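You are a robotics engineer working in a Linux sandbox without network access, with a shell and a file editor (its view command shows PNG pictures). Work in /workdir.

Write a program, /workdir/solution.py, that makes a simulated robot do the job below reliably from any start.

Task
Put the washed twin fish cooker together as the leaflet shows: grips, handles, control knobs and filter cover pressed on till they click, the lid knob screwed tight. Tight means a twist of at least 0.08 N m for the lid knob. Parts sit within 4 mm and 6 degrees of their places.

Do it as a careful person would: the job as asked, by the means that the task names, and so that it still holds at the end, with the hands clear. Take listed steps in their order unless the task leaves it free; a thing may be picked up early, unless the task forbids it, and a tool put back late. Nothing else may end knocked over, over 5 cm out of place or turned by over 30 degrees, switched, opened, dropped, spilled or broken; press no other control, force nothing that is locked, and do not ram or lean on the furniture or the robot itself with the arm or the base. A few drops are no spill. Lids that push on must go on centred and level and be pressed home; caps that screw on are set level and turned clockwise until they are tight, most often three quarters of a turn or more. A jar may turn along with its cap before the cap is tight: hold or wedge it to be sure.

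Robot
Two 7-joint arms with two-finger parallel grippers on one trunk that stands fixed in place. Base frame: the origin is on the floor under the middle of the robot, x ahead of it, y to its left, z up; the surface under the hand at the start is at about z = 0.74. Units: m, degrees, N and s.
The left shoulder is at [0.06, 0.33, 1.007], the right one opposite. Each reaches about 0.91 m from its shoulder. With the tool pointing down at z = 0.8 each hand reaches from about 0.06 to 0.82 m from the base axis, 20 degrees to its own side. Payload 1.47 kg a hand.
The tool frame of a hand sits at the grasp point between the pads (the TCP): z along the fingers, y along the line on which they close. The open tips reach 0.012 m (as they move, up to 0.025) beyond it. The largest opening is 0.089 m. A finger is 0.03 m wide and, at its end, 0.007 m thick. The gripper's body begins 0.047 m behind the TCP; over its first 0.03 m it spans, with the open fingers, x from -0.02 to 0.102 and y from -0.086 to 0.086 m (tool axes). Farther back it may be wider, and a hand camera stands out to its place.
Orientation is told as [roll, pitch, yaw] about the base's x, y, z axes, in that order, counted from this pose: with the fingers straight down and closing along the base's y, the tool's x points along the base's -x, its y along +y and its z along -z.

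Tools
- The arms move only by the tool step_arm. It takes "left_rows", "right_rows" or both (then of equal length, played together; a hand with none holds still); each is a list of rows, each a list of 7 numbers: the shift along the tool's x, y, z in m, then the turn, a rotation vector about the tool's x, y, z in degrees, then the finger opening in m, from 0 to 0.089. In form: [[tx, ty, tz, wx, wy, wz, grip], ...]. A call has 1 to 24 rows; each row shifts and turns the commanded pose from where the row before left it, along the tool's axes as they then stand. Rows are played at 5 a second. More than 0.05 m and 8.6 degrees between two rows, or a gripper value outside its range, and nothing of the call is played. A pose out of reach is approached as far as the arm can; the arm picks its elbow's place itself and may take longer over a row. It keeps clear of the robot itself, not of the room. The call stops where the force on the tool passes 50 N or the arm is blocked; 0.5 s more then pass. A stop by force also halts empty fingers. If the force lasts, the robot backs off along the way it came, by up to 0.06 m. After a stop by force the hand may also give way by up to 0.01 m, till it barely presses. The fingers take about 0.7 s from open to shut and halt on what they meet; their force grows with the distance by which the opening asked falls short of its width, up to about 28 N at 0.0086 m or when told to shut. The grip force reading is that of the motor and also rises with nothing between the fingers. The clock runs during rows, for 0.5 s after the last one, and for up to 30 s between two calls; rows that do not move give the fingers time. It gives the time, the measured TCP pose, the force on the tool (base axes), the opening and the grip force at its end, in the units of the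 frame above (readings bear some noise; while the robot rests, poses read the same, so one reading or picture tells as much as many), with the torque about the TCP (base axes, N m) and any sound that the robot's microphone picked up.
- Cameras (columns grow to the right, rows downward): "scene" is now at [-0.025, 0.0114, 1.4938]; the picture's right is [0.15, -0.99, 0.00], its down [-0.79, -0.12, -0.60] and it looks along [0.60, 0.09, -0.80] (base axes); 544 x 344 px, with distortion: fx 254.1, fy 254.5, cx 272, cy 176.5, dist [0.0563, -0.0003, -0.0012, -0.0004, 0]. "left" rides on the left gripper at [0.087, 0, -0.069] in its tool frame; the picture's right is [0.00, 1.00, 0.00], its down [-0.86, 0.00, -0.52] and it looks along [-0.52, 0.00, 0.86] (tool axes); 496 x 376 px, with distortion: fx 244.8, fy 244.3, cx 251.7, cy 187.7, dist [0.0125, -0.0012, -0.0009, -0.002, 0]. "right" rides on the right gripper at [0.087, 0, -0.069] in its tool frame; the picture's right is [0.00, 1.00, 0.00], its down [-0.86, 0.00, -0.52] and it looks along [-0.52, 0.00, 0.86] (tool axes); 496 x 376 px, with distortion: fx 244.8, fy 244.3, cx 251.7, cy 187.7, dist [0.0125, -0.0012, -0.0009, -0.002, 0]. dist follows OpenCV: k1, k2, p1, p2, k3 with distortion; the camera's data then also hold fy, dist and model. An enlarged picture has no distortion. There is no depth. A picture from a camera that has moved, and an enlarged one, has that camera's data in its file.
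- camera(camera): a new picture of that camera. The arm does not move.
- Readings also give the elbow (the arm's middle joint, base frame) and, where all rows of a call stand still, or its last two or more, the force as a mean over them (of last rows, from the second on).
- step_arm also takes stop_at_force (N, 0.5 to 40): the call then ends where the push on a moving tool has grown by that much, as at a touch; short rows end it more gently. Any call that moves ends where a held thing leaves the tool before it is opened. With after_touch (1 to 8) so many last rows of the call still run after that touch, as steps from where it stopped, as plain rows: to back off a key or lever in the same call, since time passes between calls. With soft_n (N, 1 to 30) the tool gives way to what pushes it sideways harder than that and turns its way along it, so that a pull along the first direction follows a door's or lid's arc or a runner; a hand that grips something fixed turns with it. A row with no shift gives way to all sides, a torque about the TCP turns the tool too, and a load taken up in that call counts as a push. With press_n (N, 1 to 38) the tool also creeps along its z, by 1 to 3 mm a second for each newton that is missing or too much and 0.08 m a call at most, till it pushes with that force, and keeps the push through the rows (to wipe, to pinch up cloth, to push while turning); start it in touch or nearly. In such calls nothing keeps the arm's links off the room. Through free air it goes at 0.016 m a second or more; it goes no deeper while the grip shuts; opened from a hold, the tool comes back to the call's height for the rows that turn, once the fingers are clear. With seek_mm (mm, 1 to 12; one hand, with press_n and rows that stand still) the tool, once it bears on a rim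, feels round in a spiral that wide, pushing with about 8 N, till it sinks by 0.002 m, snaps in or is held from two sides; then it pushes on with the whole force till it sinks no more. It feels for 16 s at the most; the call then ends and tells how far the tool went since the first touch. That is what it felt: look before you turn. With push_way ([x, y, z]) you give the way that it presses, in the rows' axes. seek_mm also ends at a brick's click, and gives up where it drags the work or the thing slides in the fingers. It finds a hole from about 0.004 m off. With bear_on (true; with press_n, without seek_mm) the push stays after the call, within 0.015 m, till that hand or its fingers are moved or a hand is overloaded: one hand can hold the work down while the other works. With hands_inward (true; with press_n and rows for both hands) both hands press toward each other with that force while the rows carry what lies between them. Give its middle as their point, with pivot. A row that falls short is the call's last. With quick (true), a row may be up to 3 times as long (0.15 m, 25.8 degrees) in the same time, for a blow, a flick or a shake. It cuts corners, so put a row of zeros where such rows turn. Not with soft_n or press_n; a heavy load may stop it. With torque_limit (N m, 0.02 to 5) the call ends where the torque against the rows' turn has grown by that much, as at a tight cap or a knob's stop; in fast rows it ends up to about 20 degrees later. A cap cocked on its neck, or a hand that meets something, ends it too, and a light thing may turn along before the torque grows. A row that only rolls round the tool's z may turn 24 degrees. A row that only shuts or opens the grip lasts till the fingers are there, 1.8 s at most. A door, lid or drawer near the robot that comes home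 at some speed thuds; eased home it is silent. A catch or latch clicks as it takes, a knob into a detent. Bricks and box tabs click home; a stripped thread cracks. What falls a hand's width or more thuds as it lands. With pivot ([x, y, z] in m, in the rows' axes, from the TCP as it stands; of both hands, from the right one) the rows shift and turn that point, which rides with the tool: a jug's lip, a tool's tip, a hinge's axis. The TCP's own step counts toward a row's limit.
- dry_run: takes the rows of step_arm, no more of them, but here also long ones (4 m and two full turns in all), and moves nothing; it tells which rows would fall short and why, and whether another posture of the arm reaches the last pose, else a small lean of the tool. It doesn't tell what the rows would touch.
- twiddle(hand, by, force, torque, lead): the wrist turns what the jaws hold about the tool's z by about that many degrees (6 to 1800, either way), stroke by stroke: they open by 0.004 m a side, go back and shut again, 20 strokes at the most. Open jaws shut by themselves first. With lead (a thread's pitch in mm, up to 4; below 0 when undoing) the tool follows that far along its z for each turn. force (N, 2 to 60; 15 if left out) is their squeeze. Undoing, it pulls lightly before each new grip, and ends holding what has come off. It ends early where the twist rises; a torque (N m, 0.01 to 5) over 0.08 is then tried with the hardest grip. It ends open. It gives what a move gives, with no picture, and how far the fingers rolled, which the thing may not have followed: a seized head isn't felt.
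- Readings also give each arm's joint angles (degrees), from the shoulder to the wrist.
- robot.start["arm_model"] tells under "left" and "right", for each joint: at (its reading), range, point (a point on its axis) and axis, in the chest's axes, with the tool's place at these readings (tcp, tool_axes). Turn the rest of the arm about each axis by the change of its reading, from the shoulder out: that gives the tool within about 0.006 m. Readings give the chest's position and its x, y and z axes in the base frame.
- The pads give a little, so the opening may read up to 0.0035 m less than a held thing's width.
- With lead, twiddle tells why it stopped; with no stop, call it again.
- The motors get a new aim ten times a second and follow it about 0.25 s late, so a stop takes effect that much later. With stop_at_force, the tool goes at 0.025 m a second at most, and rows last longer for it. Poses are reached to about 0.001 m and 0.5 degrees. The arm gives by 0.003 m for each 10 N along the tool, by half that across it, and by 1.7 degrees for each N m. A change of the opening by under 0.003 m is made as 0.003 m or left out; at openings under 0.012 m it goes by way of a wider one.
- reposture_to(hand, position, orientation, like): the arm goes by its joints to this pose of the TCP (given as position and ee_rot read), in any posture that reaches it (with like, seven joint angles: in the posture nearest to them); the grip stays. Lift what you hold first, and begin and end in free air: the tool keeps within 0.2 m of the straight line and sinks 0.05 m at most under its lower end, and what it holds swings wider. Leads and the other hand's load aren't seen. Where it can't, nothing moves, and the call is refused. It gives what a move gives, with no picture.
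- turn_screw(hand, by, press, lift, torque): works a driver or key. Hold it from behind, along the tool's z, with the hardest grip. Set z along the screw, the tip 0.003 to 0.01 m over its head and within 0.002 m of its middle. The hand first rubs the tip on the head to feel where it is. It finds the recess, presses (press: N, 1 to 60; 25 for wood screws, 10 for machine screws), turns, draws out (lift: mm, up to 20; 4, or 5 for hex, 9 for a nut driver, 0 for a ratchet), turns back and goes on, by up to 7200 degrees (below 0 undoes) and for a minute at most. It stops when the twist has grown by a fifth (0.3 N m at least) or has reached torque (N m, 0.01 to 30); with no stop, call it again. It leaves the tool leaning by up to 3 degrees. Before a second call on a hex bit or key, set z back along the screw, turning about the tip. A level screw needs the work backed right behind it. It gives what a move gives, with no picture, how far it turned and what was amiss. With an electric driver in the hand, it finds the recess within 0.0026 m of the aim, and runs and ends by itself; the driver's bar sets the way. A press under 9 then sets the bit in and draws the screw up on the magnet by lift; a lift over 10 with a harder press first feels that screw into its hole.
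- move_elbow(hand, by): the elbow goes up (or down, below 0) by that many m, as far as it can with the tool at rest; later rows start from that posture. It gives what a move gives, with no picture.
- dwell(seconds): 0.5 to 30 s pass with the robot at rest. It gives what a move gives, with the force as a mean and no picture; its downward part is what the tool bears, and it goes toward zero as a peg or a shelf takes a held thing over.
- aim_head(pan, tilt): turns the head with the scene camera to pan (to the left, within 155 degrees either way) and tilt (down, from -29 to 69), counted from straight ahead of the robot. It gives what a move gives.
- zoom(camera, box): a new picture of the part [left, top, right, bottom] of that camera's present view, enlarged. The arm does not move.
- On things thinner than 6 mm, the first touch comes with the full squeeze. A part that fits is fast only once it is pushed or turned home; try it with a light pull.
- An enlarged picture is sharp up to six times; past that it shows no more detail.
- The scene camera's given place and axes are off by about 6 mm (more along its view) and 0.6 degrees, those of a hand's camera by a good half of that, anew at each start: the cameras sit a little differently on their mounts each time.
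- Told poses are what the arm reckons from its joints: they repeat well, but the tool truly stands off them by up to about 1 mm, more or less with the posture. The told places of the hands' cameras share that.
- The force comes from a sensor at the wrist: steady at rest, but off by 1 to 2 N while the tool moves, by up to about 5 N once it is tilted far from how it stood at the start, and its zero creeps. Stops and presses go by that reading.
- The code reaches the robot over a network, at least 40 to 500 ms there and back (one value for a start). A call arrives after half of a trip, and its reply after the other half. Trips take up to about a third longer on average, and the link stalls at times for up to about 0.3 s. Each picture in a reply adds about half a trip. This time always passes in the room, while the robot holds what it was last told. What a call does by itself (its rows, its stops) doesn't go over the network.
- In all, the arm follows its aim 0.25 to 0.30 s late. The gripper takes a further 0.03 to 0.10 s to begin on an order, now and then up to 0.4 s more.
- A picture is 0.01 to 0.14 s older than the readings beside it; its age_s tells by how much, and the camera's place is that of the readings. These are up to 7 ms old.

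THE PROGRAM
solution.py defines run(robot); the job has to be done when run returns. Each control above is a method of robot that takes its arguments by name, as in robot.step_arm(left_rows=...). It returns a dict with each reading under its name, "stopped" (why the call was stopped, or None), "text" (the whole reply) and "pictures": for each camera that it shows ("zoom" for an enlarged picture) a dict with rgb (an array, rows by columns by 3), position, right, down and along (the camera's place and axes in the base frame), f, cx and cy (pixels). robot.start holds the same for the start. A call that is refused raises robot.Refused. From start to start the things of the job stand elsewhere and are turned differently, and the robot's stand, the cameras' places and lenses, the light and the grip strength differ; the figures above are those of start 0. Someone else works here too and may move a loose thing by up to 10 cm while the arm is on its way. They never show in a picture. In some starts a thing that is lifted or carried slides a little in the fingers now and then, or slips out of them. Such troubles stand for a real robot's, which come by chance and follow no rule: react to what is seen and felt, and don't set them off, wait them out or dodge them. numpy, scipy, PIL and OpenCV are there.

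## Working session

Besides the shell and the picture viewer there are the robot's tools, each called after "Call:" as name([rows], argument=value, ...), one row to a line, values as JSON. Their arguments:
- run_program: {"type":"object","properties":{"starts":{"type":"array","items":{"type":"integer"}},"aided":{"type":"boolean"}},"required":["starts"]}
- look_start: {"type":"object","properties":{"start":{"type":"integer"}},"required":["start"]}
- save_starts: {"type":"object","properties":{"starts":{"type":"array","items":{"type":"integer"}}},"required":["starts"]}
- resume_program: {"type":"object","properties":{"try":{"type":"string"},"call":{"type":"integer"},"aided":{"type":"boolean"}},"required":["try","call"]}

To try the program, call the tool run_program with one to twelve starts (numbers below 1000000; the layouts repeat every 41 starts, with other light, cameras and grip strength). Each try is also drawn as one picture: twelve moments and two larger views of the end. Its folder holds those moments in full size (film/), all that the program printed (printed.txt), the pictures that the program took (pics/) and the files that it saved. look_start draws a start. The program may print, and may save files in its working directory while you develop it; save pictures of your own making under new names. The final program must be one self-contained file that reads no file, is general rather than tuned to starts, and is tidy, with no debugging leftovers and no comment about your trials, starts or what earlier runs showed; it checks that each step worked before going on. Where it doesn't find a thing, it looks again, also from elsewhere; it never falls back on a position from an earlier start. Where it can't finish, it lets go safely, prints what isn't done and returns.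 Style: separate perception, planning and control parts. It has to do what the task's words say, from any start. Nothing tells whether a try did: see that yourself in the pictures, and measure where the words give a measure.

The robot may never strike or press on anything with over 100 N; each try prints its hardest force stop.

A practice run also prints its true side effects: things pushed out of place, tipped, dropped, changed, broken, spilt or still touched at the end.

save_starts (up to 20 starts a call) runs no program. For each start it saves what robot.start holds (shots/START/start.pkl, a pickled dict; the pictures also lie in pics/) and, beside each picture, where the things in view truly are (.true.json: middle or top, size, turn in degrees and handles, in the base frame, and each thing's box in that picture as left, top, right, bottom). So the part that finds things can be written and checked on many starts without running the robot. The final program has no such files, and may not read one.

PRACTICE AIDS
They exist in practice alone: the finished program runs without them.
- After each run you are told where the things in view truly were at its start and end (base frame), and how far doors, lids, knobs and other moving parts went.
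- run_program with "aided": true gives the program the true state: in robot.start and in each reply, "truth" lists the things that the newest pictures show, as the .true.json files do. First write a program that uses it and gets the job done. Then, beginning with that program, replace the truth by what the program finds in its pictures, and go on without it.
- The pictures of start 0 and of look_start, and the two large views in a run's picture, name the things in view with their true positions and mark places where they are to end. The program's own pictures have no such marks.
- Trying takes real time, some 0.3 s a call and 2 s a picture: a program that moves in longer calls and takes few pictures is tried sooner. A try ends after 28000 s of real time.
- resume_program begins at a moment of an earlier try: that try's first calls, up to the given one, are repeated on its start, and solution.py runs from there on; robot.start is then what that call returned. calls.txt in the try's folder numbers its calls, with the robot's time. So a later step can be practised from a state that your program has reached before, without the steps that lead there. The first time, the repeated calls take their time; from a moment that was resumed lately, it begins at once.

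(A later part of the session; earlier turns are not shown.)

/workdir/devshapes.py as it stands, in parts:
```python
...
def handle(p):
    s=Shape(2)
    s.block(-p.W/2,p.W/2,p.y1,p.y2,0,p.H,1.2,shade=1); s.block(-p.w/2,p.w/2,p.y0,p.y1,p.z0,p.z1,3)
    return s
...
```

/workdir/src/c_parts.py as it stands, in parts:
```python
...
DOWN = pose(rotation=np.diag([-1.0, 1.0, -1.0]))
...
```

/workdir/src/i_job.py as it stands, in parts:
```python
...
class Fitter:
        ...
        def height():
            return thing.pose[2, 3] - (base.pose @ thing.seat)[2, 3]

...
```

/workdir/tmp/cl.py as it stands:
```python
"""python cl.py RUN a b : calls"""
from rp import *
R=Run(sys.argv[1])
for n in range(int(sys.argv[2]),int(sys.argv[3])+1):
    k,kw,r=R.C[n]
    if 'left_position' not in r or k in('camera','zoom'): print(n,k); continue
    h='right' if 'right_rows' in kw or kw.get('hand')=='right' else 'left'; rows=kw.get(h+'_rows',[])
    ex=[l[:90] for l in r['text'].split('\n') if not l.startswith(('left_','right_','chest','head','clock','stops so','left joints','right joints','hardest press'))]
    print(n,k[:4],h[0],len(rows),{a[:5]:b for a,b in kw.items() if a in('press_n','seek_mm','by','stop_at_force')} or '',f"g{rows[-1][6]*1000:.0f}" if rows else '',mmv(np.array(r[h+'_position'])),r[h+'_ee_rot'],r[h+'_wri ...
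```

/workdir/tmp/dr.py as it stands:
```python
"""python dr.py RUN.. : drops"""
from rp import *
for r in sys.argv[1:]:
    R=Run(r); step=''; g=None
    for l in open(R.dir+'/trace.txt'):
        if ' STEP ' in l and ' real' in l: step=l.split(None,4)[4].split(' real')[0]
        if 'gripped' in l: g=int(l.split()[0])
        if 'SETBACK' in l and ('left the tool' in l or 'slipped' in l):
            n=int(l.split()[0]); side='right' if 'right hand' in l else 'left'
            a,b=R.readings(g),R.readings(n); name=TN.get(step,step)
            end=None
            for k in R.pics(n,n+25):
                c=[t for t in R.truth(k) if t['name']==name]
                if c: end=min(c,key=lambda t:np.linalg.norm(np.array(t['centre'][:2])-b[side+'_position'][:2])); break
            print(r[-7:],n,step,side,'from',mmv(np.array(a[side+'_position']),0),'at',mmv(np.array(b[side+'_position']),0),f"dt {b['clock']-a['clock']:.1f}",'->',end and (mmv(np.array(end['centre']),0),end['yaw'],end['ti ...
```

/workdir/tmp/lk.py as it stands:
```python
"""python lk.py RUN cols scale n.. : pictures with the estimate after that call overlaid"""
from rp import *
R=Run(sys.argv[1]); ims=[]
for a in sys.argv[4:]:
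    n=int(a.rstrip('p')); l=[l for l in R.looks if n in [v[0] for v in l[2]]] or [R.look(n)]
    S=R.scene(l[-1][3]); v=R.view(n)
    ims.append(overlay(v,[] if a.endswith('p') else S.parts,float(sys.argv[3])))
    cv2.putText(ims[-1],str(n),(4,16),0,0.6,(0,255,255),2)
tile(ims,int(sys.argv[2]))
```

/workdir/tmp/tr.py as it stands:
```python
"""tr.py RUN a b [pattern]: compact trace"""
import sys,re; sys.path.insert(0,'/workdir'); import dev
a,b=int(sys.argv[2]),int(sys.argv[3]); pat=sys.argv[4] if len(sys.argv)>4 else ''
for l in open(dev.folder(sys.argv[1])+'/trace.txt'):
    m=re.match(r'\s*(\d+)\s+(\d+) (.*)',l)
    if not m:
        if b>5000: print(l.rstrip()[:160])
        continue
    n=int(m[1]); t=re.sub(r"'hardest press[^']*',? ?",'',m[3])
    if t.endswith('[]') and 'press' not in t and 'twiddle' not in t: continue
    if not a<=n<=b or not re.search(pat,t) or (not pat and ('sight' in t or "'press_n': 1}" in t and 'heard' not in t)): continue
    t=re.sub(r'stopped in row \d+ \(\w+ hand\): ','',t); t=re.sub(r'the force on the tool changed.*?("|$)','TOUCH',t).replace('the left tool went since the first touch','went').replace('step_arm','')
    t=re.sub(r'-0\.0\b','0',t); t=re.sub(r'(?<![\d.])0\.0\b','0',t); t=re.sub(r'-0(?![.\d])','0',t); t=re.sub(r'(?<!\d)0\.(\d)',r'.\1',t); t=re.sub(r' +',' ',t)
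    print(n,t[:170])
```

```bash
cd /workdir/tmp && cat ser.py; python tr.py 030_start54 0 9999 'STEP|guard|SHIFT' | sed -n '8,60p' | cut -c1-130
```

```text
"""python ser.py RUN first_step idx.. : changes of the true errors over time"""
from fin import *
R=Run(sys.argv[1]); idx=[int(a) for a in sys.argv[3:]]; last={}
steps={int(l.split()[0]):' '.join(l.split()[2:5]) for l in open(R.dir+'/trace.txt') if ' STEP ' in l}
a=[n for n,s in steps.items() if s.split()[1]==sys.argv[2]][0]
for n in R.pics(a):
    e={i:v for i,v in errors(R.truth(n)).items() if i in idx and np.linalg.norm(v[:3])<40 and v[2]<4}
    ch={i:v for i,v in e.items() if i not in last or np.abs(v-last[i]).max()>1.6}
    if ch: print(n,steps[max(k for k in steps if k<n or k==a)],show(ch)); last.update(ch)
185 STEP 4 heater real 562s
204  SHIFT pot by pot (-.6 1.7 0)[0 0 .1]
215 STEP 5 red knob real 615s
242 STEP 6 white knob real 655s
270 STEP 7 guard real 704s
277  measure guard .78 (530 -336 748)y87t0 (-.3 .4 .4)[0 .1 -.1] ERR(0 0 0)y0t0/0
277  sight guard .40 (532 -336 745)y89t3 .3s
299  measure guard .78 (300 150 740)y90t0 (-.5 1.0 0)[.1 -.1 0] ERR(0 -1 0)y0t0/0
299  sight guard .80 (300 150 740)y90t0 .6s
313  gauge guard .87 (.2 0 0)[0 0 -.3]ERR(-1 0 0)y0t0/0 due (0 .2 0)[0 0 -.3]
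313 STEP 8 basket real 789s
331  gauge guard .81 (.3 -.2 0)[0 0 -.3]ERR(-1 0 0)y-1t0/0 due (.2 .5 0)[0 0 -.5]
331 STEP 9 basket real 830s
352  gauge guard .69 (-3.1 .1 0)[0 0 0]ERR(-4 0 0)y-1t0/0 due (.2 -2.6 0)[0 0 -.5]
352 STEP 10 handle real 871s
377  gauge guard .69 (3.1 .1 0)[0 0 .1]ERR(-1 0 0)y0t0/0 due (.1 .6 0)[0 0 -.4]
377 STEP 11 handle real 923s
399  gauge guard .72 (.3 0 0)[0 0 0]ERR(0 0 0)y0t0/0 due (0 .9 0)[0 0 -.4]
399  SHIFT basket by handle (-1.4 .3 0)[0 0 .1]
409  gauge guard .65 (.1 -.2 0)[0 0 0]ERR(0 0 0)y0t0/0 due (.2 1.0 0)[0 0 -.4]
409 STEP 12 lid real 985s
428  gauge guard .00 (0 0 0)[0 0 0]ERR(0 0 0)y0t0/0 due (.2 1.0 0)[0 0 -.4]
428 STEP 13 grease filter real 1028s
472  gauge guard .00 (0 0 0)[0 0 0]ERR(0 0 0)y0t0/0 due (.2 1.0 0)[0 0 -.4]
472 STEP 14 charcoal filter real 1099s
513  gauge guard .00 (0 0 0)[0 0 0]ERR(0 0 0)y0t0/0 due (.2 1.0 0)[0 0 -.4]
513  SHIFT basket by handle (-.2 1.0 0)[0 0 .1]
523  gauge guard .00 (0 0 0)[0 0 0]ERR(0 0 0)y0t0/0 due (.2 1.0 0)[0 0 -.4]
523  SHIFT basket by handle (.6 -5.2 0)[0 0 3.3]
533  gauge guard .00 (0 0 0)[0 0 0]ERR(0 0 0)y0t0/0 due (.2 1.0 0)[0 0 -.4]
533  SHIFT basket by handle (1.0 .5 0)[0 0 -.8]
542  gauge guard .00 (0 0 0)[0 0 0]ERR(0 0 0)y0t0/0 due (.2 1.0 0)[0 0 -.4]
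542 STEP 15 lid knob real 1206s
597  gauge guard .00 (0 0 0)[0 0 0]ERR(0 0 0)y1t0/0 due (.2 1.0 0)[0 0 -.4]
597  SHIFT basket by handle (-.7 .9 0)[0 0 -.5]
609  gauge guard .00 (0 0 0)[0 0 0]ERR(0 0 0)y1t0/0 due (.2 1.0 0)[0 0 -.4]
609  SHIFT basket by handle (6.3 -4.1 0)[0 0 3.8]
619  gauge guard .00 (0 0 0)[0 0 0]ERR(0 -2 0)y0t0/0 due (.2 1.0 0)[0 0 -.4]
619  SHIFT basket by handle (-.8 -3.8 0)[0 0 4.0]
628  gauge guard .00 (0 0 0)[0 0 0]ERR(1 -3 0)y0t0/0 due (.2 1.0 0)[0 0 -.4]
628  SHIFT lid by lid (-.2 -1.4 0)[0 0 -1.8]
639  gauge guard .00 (0 0 0)[0 0 0]ERR(1 -3 0)y0t0/0 due (.2 1.0 0)[0 0 -.4]
639 STEP 16 filter cover real 1504s
689  gauge guard .00 (0 0 0)[0 0 0]ERR(1 -3 0)y0t0/0 due (.2 1.0 0)[0 0 -.4]
689  SHIFT basket by handle (.5 .4 0)[0 0 .3]
698  gauge guard .00 (0 0 0)[0 0 0]ERR(1 -3 0)y0t0/0 due (.2 1.0 0)[0 0 -.4]
698  SHIFT basket by handle (-5.5 .4 0)[0 0 .3]
708  gauge guard .00 (0 0 0)[0 0 0]ERR(1 -3 0)y0t0/0 due (.2 1.0 0)[0 0 -.4]
708  SHIFT basket by handle (.4 -4.1 0)[0 0 4.2]
717  gauge guard .00 (0 0 0)[0 0 0]ERR(1 -4 0)y0t0/0 due (.2 1.0 0)[0 0 -.4]
717  SHIFT basket by handle (.2 -3.8 0)[0 0 4.6]
726  gauge guard .00 (0 0 0)[0 0 0]ERR(1 -5 0)y0t0/0 due (.2 1.0 0)[0 0 -.4]
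```

```bash
cd /workdir/tmp && python tr.py 030_start54 505 545 'STEP|basket|handle|SHIFT|>' | cut -c1-130; python tr.py 030_start54 597 640 'STEP|basket|handle|SHIFT|>|lid' | cut -c1-130; python ser.py 030_start54 12 7 8 9 10 11 12; grep -c SHIFT ../runs/030*/trace.txt; python lk.py 030_start54 2 1.3 512 522 523 532
```

```text
507  > (538.7 207.6 914.5) F [0, -.1, 1.1] w 40.8 ["TOUCH]
513  gauge basket .70 (-.3 0 0)[0 0 0]ERR(0 1 0)y0t0/0 due (-.5 .3 0)[0 0 .6]
513  gauge basket .55 (-.5 0 0)[0 0 0]ERR(0 1 0)y0t0/0 due (-1.3 -1.0 0)[0 0 .2]
513  SHIFT basket by handle (-.2 1.0 0)[0 0 .1]
523  gauge basket .74 (.3 -.3 0)[0 0 -.1]ERR(0 0 0)y-1t0/0 due (-.2 .5 0)[0 0 .6]
523  gauge basket .38 (-2.2 4.5 .2)[0 0 4.0]ERR(-3 3 0)y4t0/0 due (-3.5 -2.8 0)[0 0 3.8]
523  gauge handle .40 (2.6 -.1 0)[0 0 -.4]ERR(0 -6 0)y3t0/0 due (5.3 .5 0)[0 0 3.3]
523  SHIFT basket by handle (.6 -5.2 0)[0 0 3.3]
533  gauge basket .75 (0 -.2 0)[0 0 -.1]ERR(0 0 0)y-1t0/0 due (0 .6 0)[0 0 .5]
533  gauge basket .42 (.3 -.3 -.3)[0 0 0]ERR(-3 0 0)y0t0/0 due (-1.2 -2.8 0)[0 0 .6]
533  gauge handle .42 (.5 .8 0)[0 0 -.9]ERR(1 1 0)y-1t0/0 due (-.5 1.0 0)[0 0 -.8]
533  SHIFT basket by handle (1.0 .5 0)[0 0 -.8]
542  gauge basket .74 (.1 -.1 0)[0 0 -.1]ERR(0 0 0)y-1t0/0 due (0 .6 0)[0 0 .5]
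542  gauge basket .44 (.1 -.2 -.1)[.1 0 -.1]ERR(-3 1 0)y1t0/0 due (-1.7 -3.9 0)[0 0 1.0]
542  gauge handle .38 (.1 .2 0)[0 0 0]ERR(0 0 0)y0t0/0 due (-.3 0 0)[0 0 -.4]
542 STEP 15 lid knob real 1206s
597  gauge basket .69 (.4 .9 0)[0 0 -.3]ERR(0 0 0)y0t0/0 due (-.9 1.0 0)[0 0 .2]
597  gauge basket .48 (-.7 .3 0)[0 0 -.1]ERR(-3 1 0)y1t0/0 due (-2.0 -4.6 0)[0 0 .9]
597  gauge lid .75 (-.2 -.3 0)[0 0 -.9]ERR(0 1 -1)y0t0/0 due (1.3 0 0)[0 0 -1.8]
597  gauge lid knob .89 (-.2 0 0)[0 0 0] due (.1 -.2 0)[0 0 -1.8]
597  SHIFT basket by handle (-.7 .9 0)[0 0 -.5]
609  gauge basket .73 (.1 -.2 0)[0 0 -.2]ERR(1 0 0)y0t0/0 due (-.7 1.1 0)[0 0 0]
609  gauge basket .51 (5.5 4.4 .2)[0 0 3.5]ERR(3 5 0)y5t0/0 due (-6.5 2.2 0)[0 0 5.0]
609  gauge lid .75 (-.1 .1 0)[0 0 .2]ERR(0 0 -1)y0t0/0 due (1.6 .1 0)[0 0 -1.8]
609  gauge handle .57 (0 0 0)[0 0 .2]ERR(7 -4 0)y4t0/0 due (4.4 6.0 0)[0 0 3.8]
609  SHIFT basket by handle (6.3 -4.1 0)[0 0 3.8]
619  gauge basket .75 (-.2 .1 0)[0 0 .1]ERR(0 0 0)y0t0/0 due (-.8 .9 0)[0 0 .1]
619  gauge basket .46 (-.5 5.4 -.1)[0 .1 3.9]ERR(3 6 0)y5t0/0 due (-6.9 -4.6 0)[0 0 5.1]
619  gauge lid .74 (-.2 .1 0)[0 0 .1]ERR(0 1 -1)y0t0/0 due (1.4 0 0)[0 0 -1.8]
619  gauge handle .61 (-.4 0 0)[0 0 .1]ERR(7 -4 0)y5t0/0 due (3.7 -1.0 0)[0 0 4.0]
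619  SHIFT basket by handle (-.8 -3.8 0)[0 0 4.0]
628  gauge basket .74 (-.2 .3 0)[0 0 .2]ERR(0 -1 0)y-1t0/0 due (-1.0 .7 0)[0 0 .4]
628  gauge basket .46 (-5.6 3.8 0)[0 0 3.4]ERR(-3 3 0)y5t0/0 due (-5.2 -9.2 0)[0 0 4.7]
628  gauge lid .74 (0 0 0)[0 0 .1]ERR(0 1 -1)y0t0/0 due (1.4 -.1 0)[0 0 -1.8]
628  gauge handle .53 (-.3 -.5 0)[0 0 1.7]ERR(0 -5 0)y5t0/0 due (4.5 -6.1 0)[0 0 5.3]
628  SHIFT lid by lid (-.2 -1.4 0)[0 0 -1.8]
639  gauge basket .68 (-.1 .4 0)[0 0 .1]ERR(0 -1 0)y-1t0/0 due (-1.4 .6 0)[0 0 .4]
639  gauge basket .70 (.2 -5.7 0)[0 0 -5.1]ERR(-3 -1 0)y0t0/0 due (.5 -8.8 0)[0 0 -.4]
639  gauge lid .75 (-.1 .6 .1)[0 0 .1]ERR(0 0 -1)y0t0/0 due (0 .2 0)[0 0 -.1]
639 STEP 16 filter cover real 1504s
409 STEP 12 lid guard(0,1,0;0) b1(0,0,1;1) b2(-1,-1,1;0) h1(1,1,1;0) h2(-1,0,1;0)
428 STEP 12 lid lid(1,0,1;0)
596 STEP 15 lid h1(-1,0,1;0) h2(-2,-2,1;-1) lid(2,0,1;-2)
608 STEP 15 lid h2(0,-1,1;0)
618 STEP 15 lid guard(-2,1,0;0) b2(0,-8,1;0)! h2(-1,-8,1;-1)!
627 STEP 15 lid b1(-2,0,1;1) b2(-1,-6,1;0)! h2(-1,-6,1;0)!
639 STEP 15 lid lid(0,0,1;0)
707 STEP 16 filter b2(0,0,1;0) h2(0,0,1;0)
716 STEP 16 filter guard(-4,0,0;0)!
725 STEP 16 filter b2(-1,-2,1;0) h2(0,-2,1;0)
../runs/030_start44/trace.txt:3
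../runs/030_start47/trace.txt:5
../runs/030_start51/trace.txt:0
../runs/030_start52/trace.txt:1
../runs/030_start53/trace.txt:7
../runs/030_start54/trace.txt:13
../runs/030_start55/trace.txt:3
../runs/030_start56/trace.txt:2
../runs/030_start57/trace.txt:8
../runs/030_start58/trace.txt:2
../runs/030_start59/trace.txt:5
../runs/030_start60/trace.txt:3
```

View /workdir/tmp/m.png

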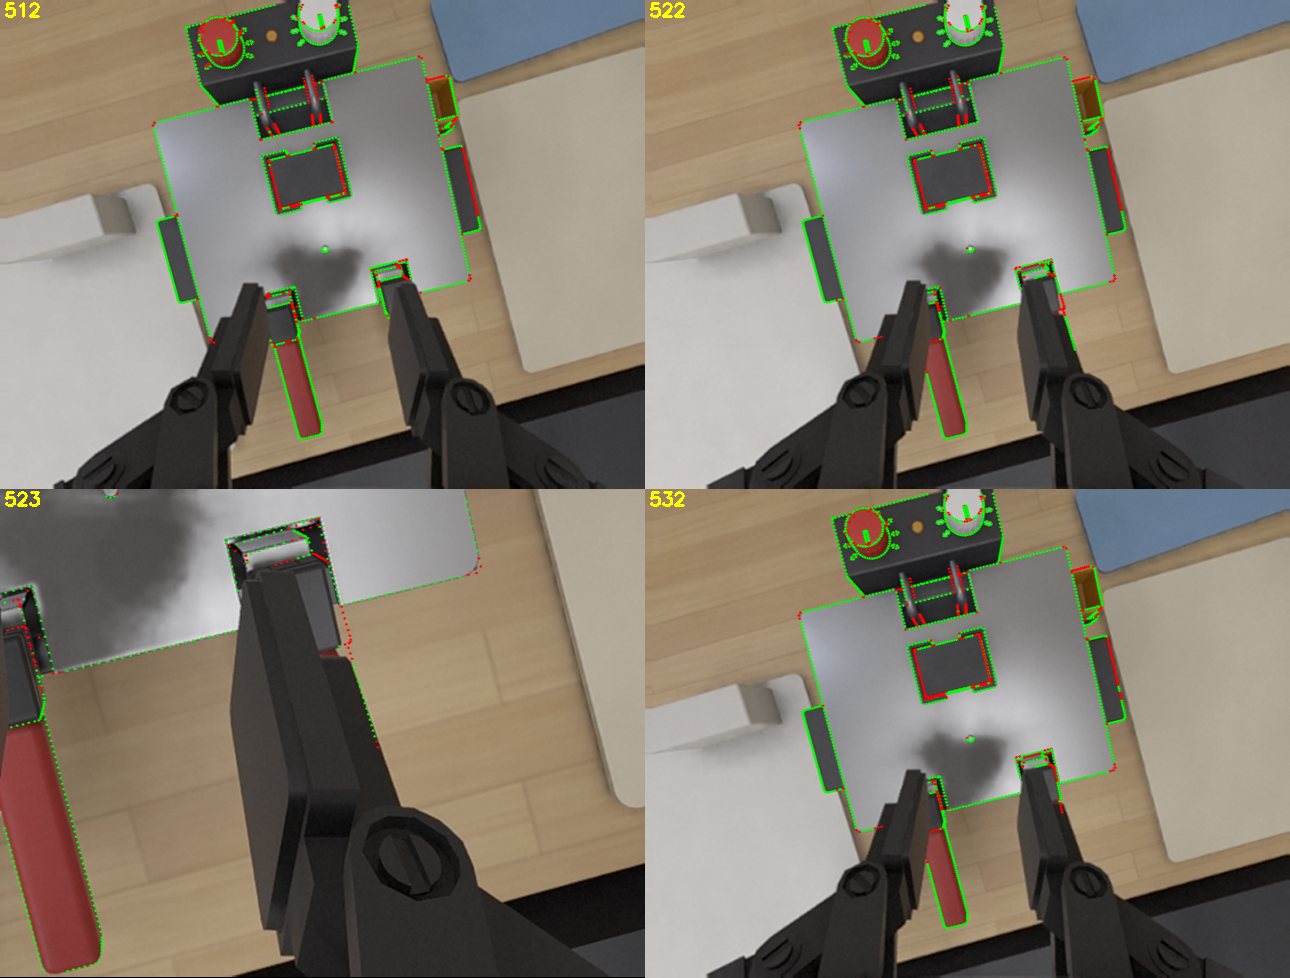

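```bash
cd /workdir/tmp && python tr.py 030_start57 440 505 'STEP|basket|handle|SHIFT|>|land|load|plan|SETB' | cut -c1-140 | head -50; python tr.py 030_start57 660 682 | cut -c1-150
```

```text
441  > (420.7 219.0 774.6) F [.7, -.1, .4] w 24.8 ["TOUCH]
444  plan left FINAL hold (0 43 30)y-90t175 tilt 5 open 46/24 to (474 190 872)y-87t0 .1s
450  measure handle .87 (425 175 740)y0t0 (1.2 -.2 0)[0 0 -.2] ERR(-1 -1 0)y0t0/0
450  sight handle .87 (426 175 740)y0t1 .2s
456  load .82 (0 0 0)[0 0 0] ERR(-1 0 0)y0t0/0
456  gauge basket .75 (-1.0 .5 0)[0 0 0]ERR(-1 0 0)y0t0/0 due (-.3 -1.0 0)[0 0 -.1]
461  load .81 (0 0 0)[0 0 0] ERR(-1 0 0)y0t0/1
461  gauge basket .78 (-3.6 .3 0)[0 0 .4]ERR(-5 0 0)y0t0/0 due (-.7 -4.5 0)[0 0 .3]
463  load .77 (0 0 0)[0 0 0] ERR(-1 0 0)y0t0/0
463  gauge basket .78 (.6 -.2 0)[0 0 0]ERR(-4 0 0)y0t0/0 due (-.6 -3.9 0)[0 0 .3]
464  > (512.5 192.1 912.5) F [.4, -.3, .3] w 24.0 ["TOUCH]
465  landed False (-.4 -1.1 21.1)[-.2 .4 .1]
466  load .81 (0 0 0)[0 0 0] ERR(-1 0 0)y0t0/0
466  gauge basket .79 (.5 0 0)[0 0 0]ERR(-4 0 0)y0t0/0 due (-.5 -3.5 0)[0 0 .3]
468  > (514.2 191.3 912.3) F [.9, -.8, .6] w 24.0 ["TOUCH]
469  landed False (.3 .1 20.9)[-.1 -.1 .1]
470  load .80 (0 0 0)[0 0 0] ERR(-1 0 0)y0t0/0
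470  gauge basket .80 (.3 0 0)[0 0 0]ERR(-4 0 0)y0t0/0 due (-.5 -3.1 0)[0 0 .3]
472  load .81 (0 0 0)[0 0 0] ERR(-1 0 0)y0t0/1
472  gauge basket .70 (.4 -.1 0)[0 0 .1]ERR(-4 0 0)y0t0/0 due (-.4 -2.7 0)[0 0 .4]
473  > (516.0 191.5 912.4) F [1.0, -.4, .3] w 24.0 ["TOUCH]
474  landed False (-.2 1.5 20.6)[.4 0 -.1]
475  load .82 (0 0 0)[0 0 0] ERR(-1 0 -1)y0t0/1
475  gauge basket .71 (.2 .1 0)[0 0 .1]ERR(-4 0 0)y0t0/0 due (-.5 -2.5 0)[0 0 .5]
477  load .80 (0 0 0)[0 0 0] ERR(-1 0 0)y0t0/0
477  gauge basket .77 (.2 0 0)[0 0 0]ERR(-4 0 0)y0t0/0 due (-.5 -2.3 0)[0 0 .5]
478  > (513.2 191.4 912.4) F [.5, -.5, .6] w 24.0 ["TOUCH]
479  landed False (-.3 -1.8 21.2)[-.1 -.1 -.2]
480  load .82 (0 0 0)[0 0 0] ERR(-1 0 0)y0t0/0
480  gauge basket .78 (.3 0 0)[0 0 0]ERR(-4 0 0)y0t0/0 due (-.4 -2.0 0)[0 0 .5]
482  load .80 (0 0 0)[0 0 0] ERR(0 0 0)y0t0/0
482  gauge basket .79 (.3 0 0)[0 0 0]ERR(-4 0 0)y1t0/0 due (-.4 -1.7 0)[0 0 .5]
483  > (516.0 193.1 912.5) F [1.0, -.8, .5] w 24.0 ["TOUCH]
484  landed False (-1.6 1.0 21.1)[-.1 -.1 -.2]
485  load .81 (0 0 0)[0 0 0] ERR(-1 0 0)y0t0/0
485  gauge basket .73 (.4 -.1 0)[0 0 0]ERR(-4 0 0)y1t0/0 due (-.3 -1.3 0)[0 0 .6]
488  load .80 (0 0 0)[0 0 0] ERR(-1 -1 0)y0t0/1
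488  gauge basket .74 (-.2 .1 0)[0 0 0]ERR(-4 0 0)y1t0/0 due (-.4 -1.5 0)[0 0 .6]
489  > (514.9 190.4 912.4) F [.9, -.6, .1] w 24.0 ["TOUCH]
490  landed False (.8 -.5 20.9)[.4 0 -.3]
491  load .82 (0 0 0)[0 0 0] ERR(-1 0 0)y0t0/1
491  gauge basket .74 (0 -.2 0)[0 0 .1]ERR(-4 0 0)y1t0/0 due (-.3 -1.6 0)[0 0 .7]
493  load .81 (0 0 0)[0 0 0] ERR(-1 0 0)y0t0/0
493  gauge basket .74 (.3 0 0)[0 0 0]ERR(-4 0 0)y1t0/0 due (-.2 -1.3 0)[0 0 .7]
494  > (515.0 192.3 912.5) F [.7, -.6, .6] w 24.0 ["TOUCH]
495  landed False (-1.2 -.9 20.7)[0 -.1 .2]
496  load .82 (0 0 0)[0 0 0] ERR(-1 0 0)y0t0/0
496  gauge basket .78 (.4 -.1 0)[0 0 0]ERR(-3 0 0)y1t0/0 due (-.2 -.8 0)[0 0 .7]
498  load .77 (0 0 0)[0 0 0] ERR(-1 0 0)y0t0/0
498  gauge basket .74 (0 -.1 0)[0 0 .1]ERR(-3 0 0)y1t0/0 due (0 -.8 0)[0 0 .7]
661  load .74 (0 0 0)[0 0 0] ERR(0 0 0)y0t0/0
663  > (523.5 .2 776.4) F [.3, -.3, .5] w 41.3 ["TOUCH]
665  plan left FINAL hold (0 0 29)y0t180 tilt 0 open 63/41 to (637 251 889)y-87t0 .2s
672  measure grease filter .71 (526 0 748)y0t0 (1.3 .5 0)[0 0 .2] ERR(0 0 0)y0t0/0
672  measure grease filter .71 (526 0 748)y-180t0 (-.2 0 -.2)[-.4 .9 0] ERR(0 0 0)y0t0/0
672  plan left FINAL hold (0 0 29)y180t180 tilt 0 open 63/41 to (637 251 889)y-87t0 .2s
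675  measure grease filter .69 (526 1 748)y-180t0 (.1 .1 0)[0 0 0] ERR(0 1 0)y0t0/0
675  measure grease filter .69 (526 1 748)y0t0 (-.4 0 -.7)[-.6 1.0 0] ERR(0 1 0)y0t0/0
675  plan left FINAL hold (0 0 29)y0t180 tilt 0 open 63/41 to (637 251 889)y-87t0 .2s
677  measure grease filter .70 (526 1 748)y0t0 (0 0 0)[0 0 0] ERR(0 1 0)y0t0/0
677  measure grease filter .70 (526 1 748)y0t0 (-.4 0 -.7)[-.5 1.0 0] ERR(0 1 0)y0t0/0
680 SETBACK the fingers missed the grease filter
```

```bash
cd /workdir/tmp && python tr.py 030_start59 120 175 'STEP|side|>|land|load|plan|SETB|gripped' | cut -c1-150 | head -32;echo; python tr.py 030_start51 88 100 | cut -c1-150; echo; python tr.py 030_start55 535 556 | cut -c1-150
```

```text
147  measure side grip .19 (576 550 748)y-1t0 (-3.2 -9.8 0)[0 0 -.8] ERR(297 114 4)y-19t0/6
147  sight side grip .70 (280 437 744)y18t6 1.1s
147  measure side grip .73 (279 437 745)y18t6 (-.4 .1 .1)[.8 .9 -.2] ERR(0 0 0)y0t6/6
147  plan left stage hold (4 0 31)y90t168 tilt 10 open 51/29 to (325 400 740)y30t0 .7s
152  measure side grip .76 (278 436 744)y18t5 (-1.4 -.6 -.7)[-1.9 3.9 .6] ERR(-1 -1 -1)y0t5/6
152  sight side grip .81 (278 436 744)y18t5 .2s
155  gripped 26.4 27.6 [-.8, -.4, 3.4]
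159 SETBACK the side grip has slipped
167  measure side grip .10 (321 401 740)y24t0 (-3.9 1.5 -19.9)[.3 0 -5.6] ERR(7 6 0)y-18t0/0
167  sight side grip .74 (314 395 741)y42t1 .2s
167  measure side grip .69 (314 394 740)y42t0 (-.5 -.5 -1.0)[-.7 .7 0] ERR(0 -1 0)y0t0/0
167  plan left FINAL hold (0 0 18)y0t180 tilt 0 open 89/84 to (421 278 830)y10t0 .2s
173  measure side grip .91 (314 396 740)y42t0 (.5 1.1 .1)[0 0 .1] ERR(0 1 0)y0t0/0
173  sight side grip .92 (315 396 741)y43t3 .2s

88  gauge drip cup .67 (.1 .1 0)[0 0 0]ERR(-1 0 -1)y0t0/0 due (-.1 -.1 0)[0 0 0]
88 STEP 1 side grip real 379s
88  plan right stage hold (-5 8 33)y-90t157 tilt 30 open 51/29 to (300 200 740)y120t0 1.5s
96  measure side grip .69 (281 330 746)y160t10 (.2 1.1 .5)[1.9 3.5 .5] ERR(1 0 0)y0t10/7
100 SETBACK the fingers missed the side grip

537  gauge housing .66 (.1 -.2 0)[0 0 -.1]ERR(1 -1 1)y0t0/0
538  gauge pot .63 (.1 0 0)[0 0 0]ERR(0 1 0)y0t0/0 due (.7 -.3 0)[0 0 .7]
538  gauge guard .00 (0 0 0)[0 0 0]ERR(1 -4 0)y0t0/0 due (4.4 1.3 0)[0 0 .2]
538  gauge basket .64 (.1 0 0)[0 0 .1]ERR(0 0 0)y1t0/0 due (-.9 .4 0)[0 0 .4]
538  gauge basket .74 (-.1 0 0)[0 0 0]ERR(1 0 0)y0t0/0 due (-.3 0 0)[0 0 .3]
538  gauge lid .74 (0 -.1 0)[0 0 .1]ERR(0 0 -1)y0t0/0 due (.8 .9 0)[0 0 .5]
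538  gauge charcoal filter .49 (-.1 .4 0)[0 0 .1]ERR(0 0 0)y0t0/0 due (.3 .8 0)[0 0 .5]
538 STEP 15 lid knob real 1261s
538  plan right stage hold (-11 19 29)y120t110 tilt 24 open 47/34 to (325 -100 748)y60t0 3.4s
546  measure lid knob .66 (714 -395 747)y-1t62 (0 .2 0)[0 -.8 -1.3] 
551  gripped 33.6 27.9 [.3, .1, .7]
551 SETBACK the right hand has no safe route
553  load .76 (0 0 0)[0 0 0] 
555  > (704.8 -412.0 777.2) F [.9, -.3, .9] w 33.6 ["TOUCH]
```

```bash
cd /workdir/tmp && python cl.py 030_start57 672 681 | cut -c1-200; python tr.py 030_start59 0 146 'side grip' | cut -c1-130 | head -20;  python tr.py 030_start55 556 585 'plan|SETB|grip|meas' | cut -c1-150; python lk.py 030_start57 2 1.3 456 461 461p 470
```

```text
672 zoom
673 step l 2  g63 (526.6 0.4 821.6) [0.0, 0.1, -180.0] [0.5, -0.5, 0.0] w 62.4 0.0
674 camera
675 zoom
676 camera
677 zoom
678 step l 8 {'stop_': 6} g63 (526.5 0.4 777.2) [0.0, 0.0, -179.5] [0.5, -0.5, -0.1] w 62.4 0.1
679 step l 1  g0 (526.8 -0.1 779.6) [-0.1, 0.0, -179.5] [0.2, 0.2, 4.9] w 0.0 22.8
680 step l 1  g63 (527.0 0.0 779.7) [-0.2, -0.1, -179.5] [0.6, -0.5, -0.1] w 62.8 0.0
681 step l 10  g63 (525.8 0.9 1017.8) [-0.2, -0.1, -179.4] [0.5, -0.3, -0.5] w 62.8 0.1
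28  sight side grip .74 (315 558 748)y170t4 4.9s
28  sight side grip .57 (598 558 738)y0t3 5.4s
44  measure side grip .74 (316 558 748)y170t0 (.8 -.5 .1)[-1.9 -3.5 .7] ERR(37 122 4)y-28t0/6
44  measure side grip .52 (599 559 748)y0t0 (.8 .9 9.9)[3.0 -1.3 -.2] ERR(320 123 4)y-18t0/6
44  measure side grip .74 (316 557 748)y170t0 (.4 -.4 0)[0 0 -.1] ERR(37 121 4)y-28t0/6
44  measure side grip .53 (599 559 748)y0t0 (-.1 -.4 0)[0 0 0] ERR(320 123 4)y-18t0/6
68 STEP 1 side grip real 339s
73  measure side grip .88 (317 557 748)y170t0 (.5 -.5 .2)[0 -.1 -.1] ERR(1 0 0)y0t0/0
73  sight side grip .91 (317 557 749)y170t3 .3s
91  gauge side grip .94 (.2 .2 0)[0 0 -.1]ERR(0 0 0)y0t0/0 due (-.2 -.1 0)[0 0 -.1]
91 STEP 2 side grip real 388s
91 SETBACK no hand can take the side grip where it lies
95  measure side grip .34 (599 558 748)y0t0 (-.5 0 0)[0 0 0] ERR(-98 234 -82)y-9t0/0
95  sight side grip .44 (536 489 740)y91t1 .2s
100  measure side grip .55 (593 558 740)y0t8 (-5.8 -.7 -7.6)[-.6 -7.5 .1] ERR(-106 234 -90)y-9t8/0
100  sight side grip .59 (544 632 740)y-1t1 .2s
100 SETBACK no hand can take the side grip where it lies
105  measure side grip .22 (584 559 748)y-1t0 (-8.4 1.7 7.6)[.7 7.5 -1.3] ERR(-113 235 -82)y-10t0/0
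105  sight side grip .52 (528 622 748)y0t0 .2s
105  measure side grip .60 (528 621 748)y0t0 (.3 -.6 .1)[-.2 0 -.1] ERR(249 185 4)y-18t0/6
569  measure lid knob .68 (714 -395 747)y-1t62 (-.1 -.8 0)[0 1.5 0] 
569  plan right stage hold (-11 19 29)y120t110 tilt 23 open 47/34 to (325 -100 748)y60t0 2.8s
574  measure lid knob .64 (714 -395 747)y-3t62 (.1 .8 .1)[-.1 2.9 -2.5] 
577  gripped 33.6 27.5 [.2, .1, .5]
```

View /workdir/tmp/m.png

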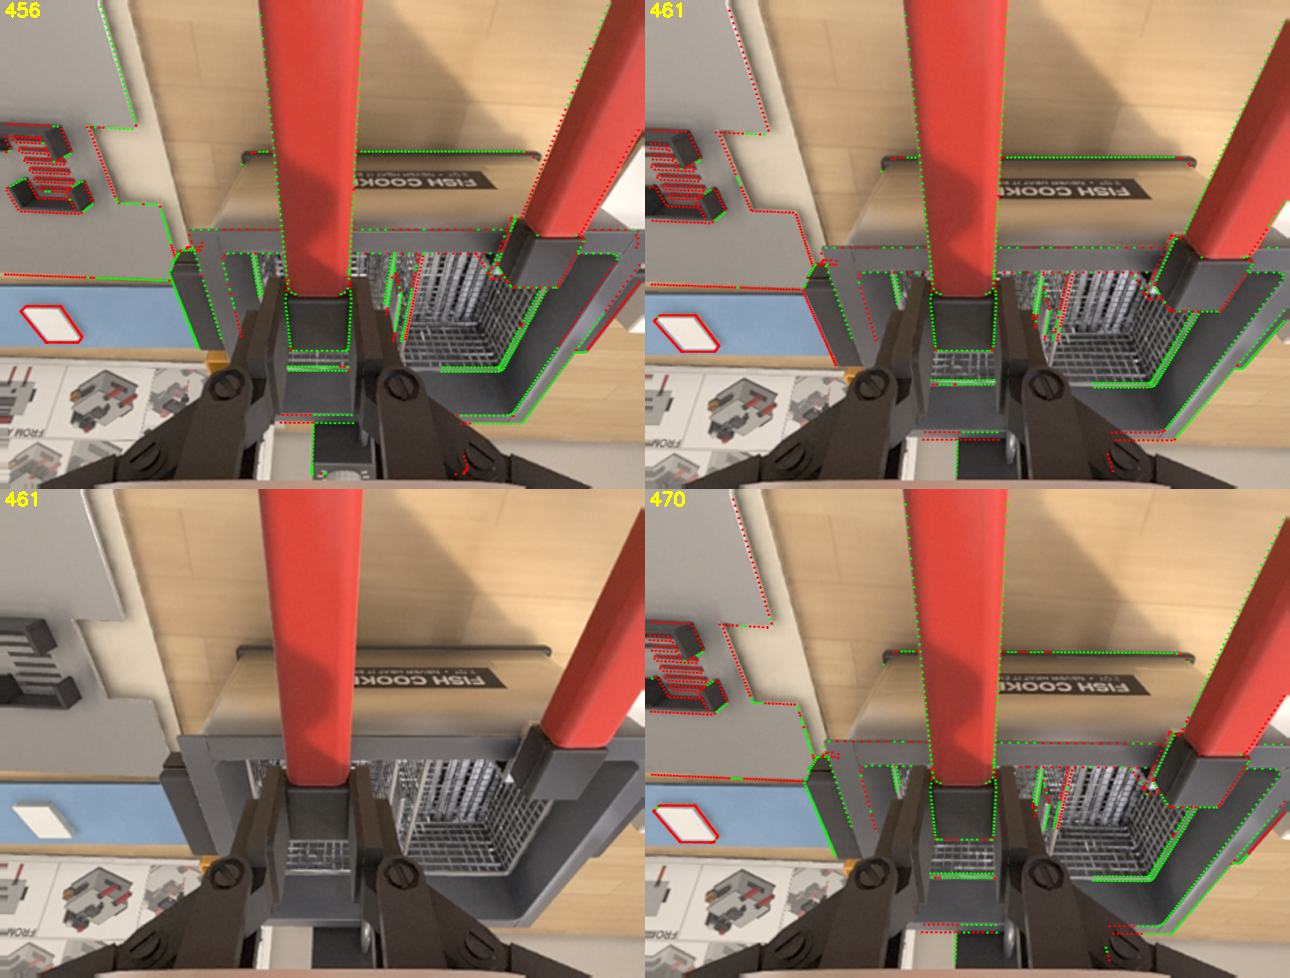

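```bash
cd /workdir/tmp && cat > st2.py <<'EOF'
import re,glob,sys,numpy as np,collections
N=collections.Counter(); L=collections.defaultdict(list)
for d in sorted(sum([glob.glob(f'/workdir/runs/{r}_start*') for r in sys.argv[1:]],[])):
    step=''; prev=''; touched=False; first=True
    for l in open(d+'/trace.txt'):
        if ' STEP ' in l: step=' '.join(l.split()[3:5]); touched=False; first=True
        if 'landed' in l:
            if first: L[step].append('True' in l)
            first=False; touched=True
        m=re.search(r'^\s*(\d+).*gauge ([a-z ]+) ([\d.]+) \((.*?)\)\[(.*?)\] ?(?:ERR\((.*?)\)y(\S+?)t)?',l)
        if m and m[6]:
            near=' load ' in prev; s=np.array(m[4].split(),float)[:2]; e=np.array(m[6].split(),float)[:2]; N[near]+=1
            if near and np.linalg.norm(s)>1.8 and np.linalg.norm(e)<30:
                print(d[-11:],m[1],step,'|',m[2],m[3],s,e,'touched' if touched else '','RIGHT' if np.linalg.norm(e)<np.linalg.norm(e-s) else 'WRONG')
        prev=l
print(N); print({k:f'{sum(v)}/{len(v)}' for k,v in L.items()})
EOF
python st2.py 029 030
```

```text
029_start43 120 1 side | housing 0.36 [ 2.  -4.6] [ 1. -5.]  WRONG
029_start43 124 1 side | housing 0.47 [3.4 2.4] [ 4. -2.]  WRONG
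029_start44 118 1 side | housing 0.14 [0.1 3.5] [-0.  6.]  WRONG
029_start44 154 1 side | housing 0.55 [ 0.3 -4.2] [-1. -4.]  WRONG
029_start44 532 10 handle | basket 0.74 [ 6.1 -0.1] [7. 1.]  WRONG
029_start44 535 10 handle | basket 0.71 [-6.6  0.1] [0. 1.]  RIGHT
029_start44 566 11 handle | basket 0.70 [-2.3 -0.4] [-2.  1.]  WRONG
029_start47 87 1 side | housing 0.48 [3.8 0.3] [ 4. -1.]  WRONG
030_start44 394 10 handle | basket 0.62 [-1.9  1.8] [0. 2.] touched WRONG
030_start44 651 15 lid | lid 0.23 [-1.5  1.7] [-2.  2.] touched WRONG
030_start44 656 15 lid | lid 0.23 [1.9 3.6] [1. 5.] touched WRONG
030_start47 106 2 side | housing 0.38 [-0.  -3.8] [-0. -5.]  WRONG
030_start51 158 1 side | housing 0.41 [4.  0.2] [ 4. -0.]  WRONG
030_start51 200 2 side | housing 0.43 [3.3 0.7] [ 0. -0.] touched RIGHT
030_start57 461 11 handle | basket 0.78 [-3.6  0.3] [-5.  0.]  WRONG
030_start57 525 11 handle | basket 0.87 [-2.7  0.7] [-4. -0.] touched WRONG
030_start57 597 11 handle | basket 0.78 [-7.1 -0.4] [-11.  -1.] touched WRONG
030_start57 599 11 handle | basket 0.69 [6.4 0.7] [-4.  0.] touched RIGHT
Counter({False: 1653, True: 520})
{'0 drip': '22/22', '1 side': '22/22', '2 side': '21/22', '3 pot': '21/21', '4 heater': '21/21', '5 red': '20/20', '6 white': '20/20', '7 guard': '19/19', '8 basket': '17/17', '9 basket': '17/17', '10 handle': '14/17', '11 handle': '14/17', '12 lid': '17/17', '13 grease': '14/14', '14 charcoal': '13/14', '15 lid': '9/13', '16 filter': '11/11'}
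```

```bash
cd /workdir
sed -n 1,154p src/a_geometry.py; grep -n "def arc" -A22 src/f_arm.py; grep -n "def within_reach" -A14 src/f_arm.py; grep -n "def facing_out" -A8 src/f_arm.py; sed -n '/def seatings/,/def spots/p' src/g_plan.py | sed -n '12,46p'
```

```text
"""Assembles the twin fish cooker in the order of its leaflet.

Parts of this file: geometry, models of the things, perception, planning, control, the job.
Lengths are in m and angles in degrees, except in the models, which are written in mm.
"""
import contextlib
import copy
import functools
import itertools
import re
from dataclasses import dataclass

import cv2
import numpy as np
from scipy import fft
from scipy.linalg import block_diag
from scipy.spatial.transform import Rotation

# ======================================================================================
# Geometry: poses are 4 x 4 matrices
# ======================================================================================

MM = 0.001
UP = np.array([0.0, 0.0, 1.0])


def pose(position=(0, 0, 0), rotation=np.eye(3)):
    result = np.eye(4)
    result[:3, :3], result[:3, 3] = rotation, position
    return result


def turn(axis, degrees):
    """The rotation matrix about an axis."""
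    return Rotation.from_rotvec(unit(np.asarray(axis, float)) * np.radians(degrees)).as_matrix()


def flat(x, y, z, yaw=0.0):
    """An upright pose."""
    return pose((x, y, z), turn(UP, yaw))


def inverse(p):
    return pose(-p[:3, :3].T @ p[:3, 3], p[:3, :3].T)


def apply(p, points):
    return np.asarray(points) @ p[:3, :3].T + p[:3, 3]


def shifted(p, shift):
    """The pose moved along the base's axes."""
    return pose(p[:3, 3] + shift, p[:3, :3])


def raised(p, height):
    return shifted(p, UP * height)


def nudged(p, step):
    """The pose shifted by step[:3] and turned about its origin by the rotation vector step[3:]."""
    return pose(p[:3, 3] + step[:3], Rotation.from_rotvec(step[3:]).as_matrix() @ p[:3, :3])


def difference(a, b):
    """The step that nudges b into a."""
    return np.r_[a[:3, 3] - b[:3, 3], Rotation.from_matrix(a[:3, :3] @ b[:3, :3].T).as_rotvec()]


def unit(v):
    return v / np.maximum(np.linalg.norm(v, axis=-1, keepdims=True), 1e-12)


def dot(a, b):
    return (a * b).sum(-1, keepdims=True)


def heading(v):
    return np.degrees(np.arctan2(v[1], v[0]))


def yaw_of(p):
    return heading(p[:3, 0])


def tilt_of(p):
    return np.degrees(np.arccos(np.clip(p[2, 2], -1, 1)))


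def wrapped(degrees, period=360):
    return (degrees + period / 2) % period - period / 2


def stood(p, axis):
    """The pose turned the shortest way till an axis of its own points up."""
    axis = p[:3, :3] @ axis
    return pose(p[:3, 3], turn(np.cross(axis, UP), np.degrees(np.arccos(min(axis[2], 1)))) @ p[:3, :3])


def gap(a, b):
    """The distance and the angle between two poses."""
    step = difference(a, b)
    return np.linalg.norm(step[:3]), np.degrees(np.linalg.norm(step[3:]))


def alike(a, b, distance, angle):
    return all(np.less(gap(a, b), (distance, angle)))


def about(point, rotation):
    """The motion that turns about a point."""
    return pose(point - rotation @ point, rotation)


def between(a, b, shift=0.015, angle=5.0):
    """Evenly spaced poses after a, up to b."""
    distance, degrees = gap(b, a)
    count = int(max(distance / shift, degrees / angle)) + 1
    return np.array([nudged(a, difference(b, a) * (i + 1) / count) for i in range(count)])


class Space:
    """Obstacles, given as (boxes, pose). A box is its lowest and its highest corner."""

    def __init__(self, bodies):
        self.centres = np.vstack([apply(place, boxes.mean(1)) for boxes, place in bodies])
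        self.halves = np.vstack([(boxes[:, 1] - boxes[:, 0]) / 2 for boxes, _ in bodies])
        self.axes = np.vstack([np.tile(place[:3, :3], (len(boxes), 1, 1)) for boxes, place in bodies])
        self.extents = (np.abs(self.axes) @ self.halves[..., None])[..., 0]

    def clearance(self, poses, boxes, enough):
        """For each pose the least gap between the boxes and the obstacles, counted up to enough."""
        poses = np.reshape(poses, (-1, 4, 4))
        turned, halves = poses[:, :3, :3].transpose(0, 2, 1), (boxes[:, 1] - boxes[:, 0]) / 2
        centres, extents = boxes.mean(1) @ turned + poses[:, None, :3, 3], halves @ np.abs(turned) + enough
        near = np.flatnonzero(((self.centres + self.extents > (centres - extents).min((0, 1)))
                               & (self.centres - self.extents < (centres + extents).max((0, 1)))).all(1))
        apart = np.abs(centres[:, :, None] - self.centres[near]) - extents[:, :, None] - self.extents[near]
        which, box, other = np.nonzero((apart < 0).all(-1))
        mine, theirs, other = turned[which], self.axes[near[other]].transpose(0, 2, 1), near[other]
        ways = np.concatenate([mine, theirs, np.cross(mine[:, :, None], theirs[:, None]).reshape(-1, 9, 3)], 1)
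        gaps = (np.abs(ways @ (centres[which, box] - self.centres[other])[..., None])
                - np.abs(ways @ mine.transpose(0, 2, 1)) @ halves[box, :, None]
                - np.abs(ways @ self.axes[other]) @ self.halves[other, :, None])[..., 0]
        lengths = np.linalg.norm(ways, axis=2)
        result = np.full(len(poses), enough)
        np.minimum.at(result, which, np.where(lengths > 1e-3, gaps / np.maximum(lengths, 1e-3), -1).max(1))
        return result

    def distance(self, points):
        """How far points are from the nearest obstacle."""
        local = np.einsum("...bi,bij->...bj", points[..., None, :] - self.centres, self.axes)
        outside = np.abs(local) - self.halves
        return (np.linalg.norm(np.maximum(outside, 0), axis=-1) + np.minimum(outside.max(-1), 0)).min(-1)
129:    def arc(self, start, goal):
130-        """Poses round the shoulder from start to goal, with the wrist turned the way that its range allows."""
131-        ends = []
132-        for tool in (start, goal):
133-            out = tool[:3, 3] - self.shoulder
134-            relative = inverse(self.facing_out(tool[:3, 3])) @ tool
135-            spin = heading((relative[0, 0] + relative[1, 1], relative[1, 0] - relative[0, 1]))
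136-            tilt = Rotation.from_matrix(turn(UP, -spin) @ relative[:3, :3]).as_rotvec()
137-            ends.append(np.r_[heading(out), spin, np.hypot(*out[:2]), out[2], tilt])
138-        change = np.abs(ends[1] - ends[0])
139-        count = int(max(change[0] / 2, change[1] / 6, change[2:4].max() / 0.02, change[4:].max() / 0.1)) + 1
140-        return np.array([self.facing_out(self.shoulder + turn(UP, azimuth) @ (radius, 0, height), 0, spin)
141-                         @ nudged(np.eye(4), np.r_[0, 0, 0, tilt])
142-                         for azimuth, spin, radius, height, *tilt in np.linspace(*ends, count + 1)[1:]])
143-
144-    def within_reach(self, tools, pivot, spare):
145-        """The poses kept off the shoulder, and leant outward about a point in the tool's frame as far as needed."""
146-        tools = np.reshape(tools, (-1, 4, 4)).copy()
147-        out = (tools[:, :3, 3] - self.shoulder) * (1, 1, 0)
148-        nearest = np.interp(tools[:, 2, 3] - self.shoulder[2], (-0.13, 0.0), (0.15, 0.30))
149-        tools[:, :3, 3] += unit(out) * np.maximum(nearest - np.linalg.norm(out, axis=1), 0)[:, None]
150-        leans = np.arange(0, 61, 4.0)
151-        for i in np.flatnonzero(self.solve(tools)[1] < spare):
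144:    def within_reach(self, tools, pivot, spare):
145-        """The poses kept off the shoulder, and leant outward about a point in the tool's frame as far as needed."""
146-        tools = np.reshape(tools, (-1, 4, 4)).copy()
147-        out = (tools[:, :3, 3] - self.shoulder) * (1, 1, 0)
148-        nearest = np.interp(tools[:, 2, 3] - self.shoulder[2], (-0.13, 0.0), (0.15, 0.30))
149-        tools[:, :3, 3] += unit(out) * np.maximum(nearest - np.linalg.norm(out, axis=1), 0)[:, None]
150-        leans = np.arange(0, 61, 4.0)
151-        for i in np.flatnonzero(self.solve(tools)[1] < spare):
152-            def leant(angle):
153-                return about(apply(tools[i], pivot), turn(np.cross(out[i], UP), angle)) @ tools[i]
154-            slacks = np.maximum.accumulate(self.solve([leant(angle) for angle in leans])[1])
155-            tools[i] = leant(np.interp(spare, slacks, leans))
156-        return tools
124:    def facing_out(self, position, lean=0.0, spin=0.0):
125-        """The tool leaning outward at a position. Without spin its camera is on the far side."""
126-        rotation = turn(UP, heading(position - self.shoulder)) @ turn((0, 1, 0), -lean) @ turn(UP, 180 - spin)
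127-        return pose(position, rotation) @ DOWN
128-
129-    def arc(self, start, goal):
130-        """Poses round the shoulder from start to goal, with the wrist turned the way that its range allows."""
131-        ends = []
132-        for tool in (start, goal):
                costs += self.rate(hand, thing, raised(place, step.hover), grasps, 0.07)[0] / 4
            result += [(cost, grasp, place) for cost, grasp in zip(costs, grasps) if np.isfinite(cost)]
        return sorted(result, key=lambda way: way[0] + way[1].cost)

    def regrip(self, things):
        """The best way for the assembling hand to grip one of the mounted things, as (thing, hold, opening), or None."""
        ways = []
        for thing in things:
            grasps = [grasp for grasp in grasps_of(thing.kind) if not grasp.askew]
            costs, openings = self.rate(self.hands[0], thing, thing.pose, grasps, holds=[grasp.seated for grasp in grasps])
            costs += [grasp.cost for grasp in grasps]
            best = costs.argmin()
            ways.append((costs[best], thing, grasps[best].seated, min(openings[best], grasps[best].width + 0.012)))
        cost, *way = min(ways, key=lambda way: way[0])
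        return way if np.isfinite(cost) else None

    def can_carry(self, hand, thing, grasp, place):
        """Whether there are routes to the thing and, with it, on to the place."""
        space, start = Space(self.bodies(hand, thing)), thing.pose @ grasp.hold
        router = Router(hand.arm, space, grasp.width, (thing.boxes, inverse(grasp.hold)))
        if thing.base is hand:
            return router.route(hand.joints, start, place @ grasp.hold)
        hover = start @ pose((0, 0, -self.HOVER))
        legs = Router(hand.arm, Space(self.bodies(hand)), min(grasp.width + 0.022, WIDEST)).route(
            hand.arm.solve(hand.home)[0][0], hand.home, hover)
        return legs and router.route(hand.arm.track(legs[-1].joints[-1], between(hover, start))[-1], start, place @ grasp.hold)

    def direct(self, thing, step, seatings, choosy):
        """A transfer by the assembling hand from where the thing lies to its seat. A choosy one shuns awkward grasps."""
        hand, limit = self.hands[0], 1.5 * seatings[0][0] + seatings[0][1].cost + (3 if choosy else np.inf)
        picks = {grasp: (cost, opening) for cost, grasp, opening in self.picks(hand, thing, list({way[1]: 0 for way in seatings}))}
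        ways = [(picks[grasp][0] + 1.5 * cost, grasp, place) for cost, grasp, place in seatings if grasp in picks]
        for cost, grasp, place in sorted(ways, key=lambda way: way[0])[:12]:
            if cost < limit and self.can_carry(hand, thing, grasp, raised(place, step.hover)):
                return Transfer(hand, grasp, picks[grasp][1], place, final=True)
```

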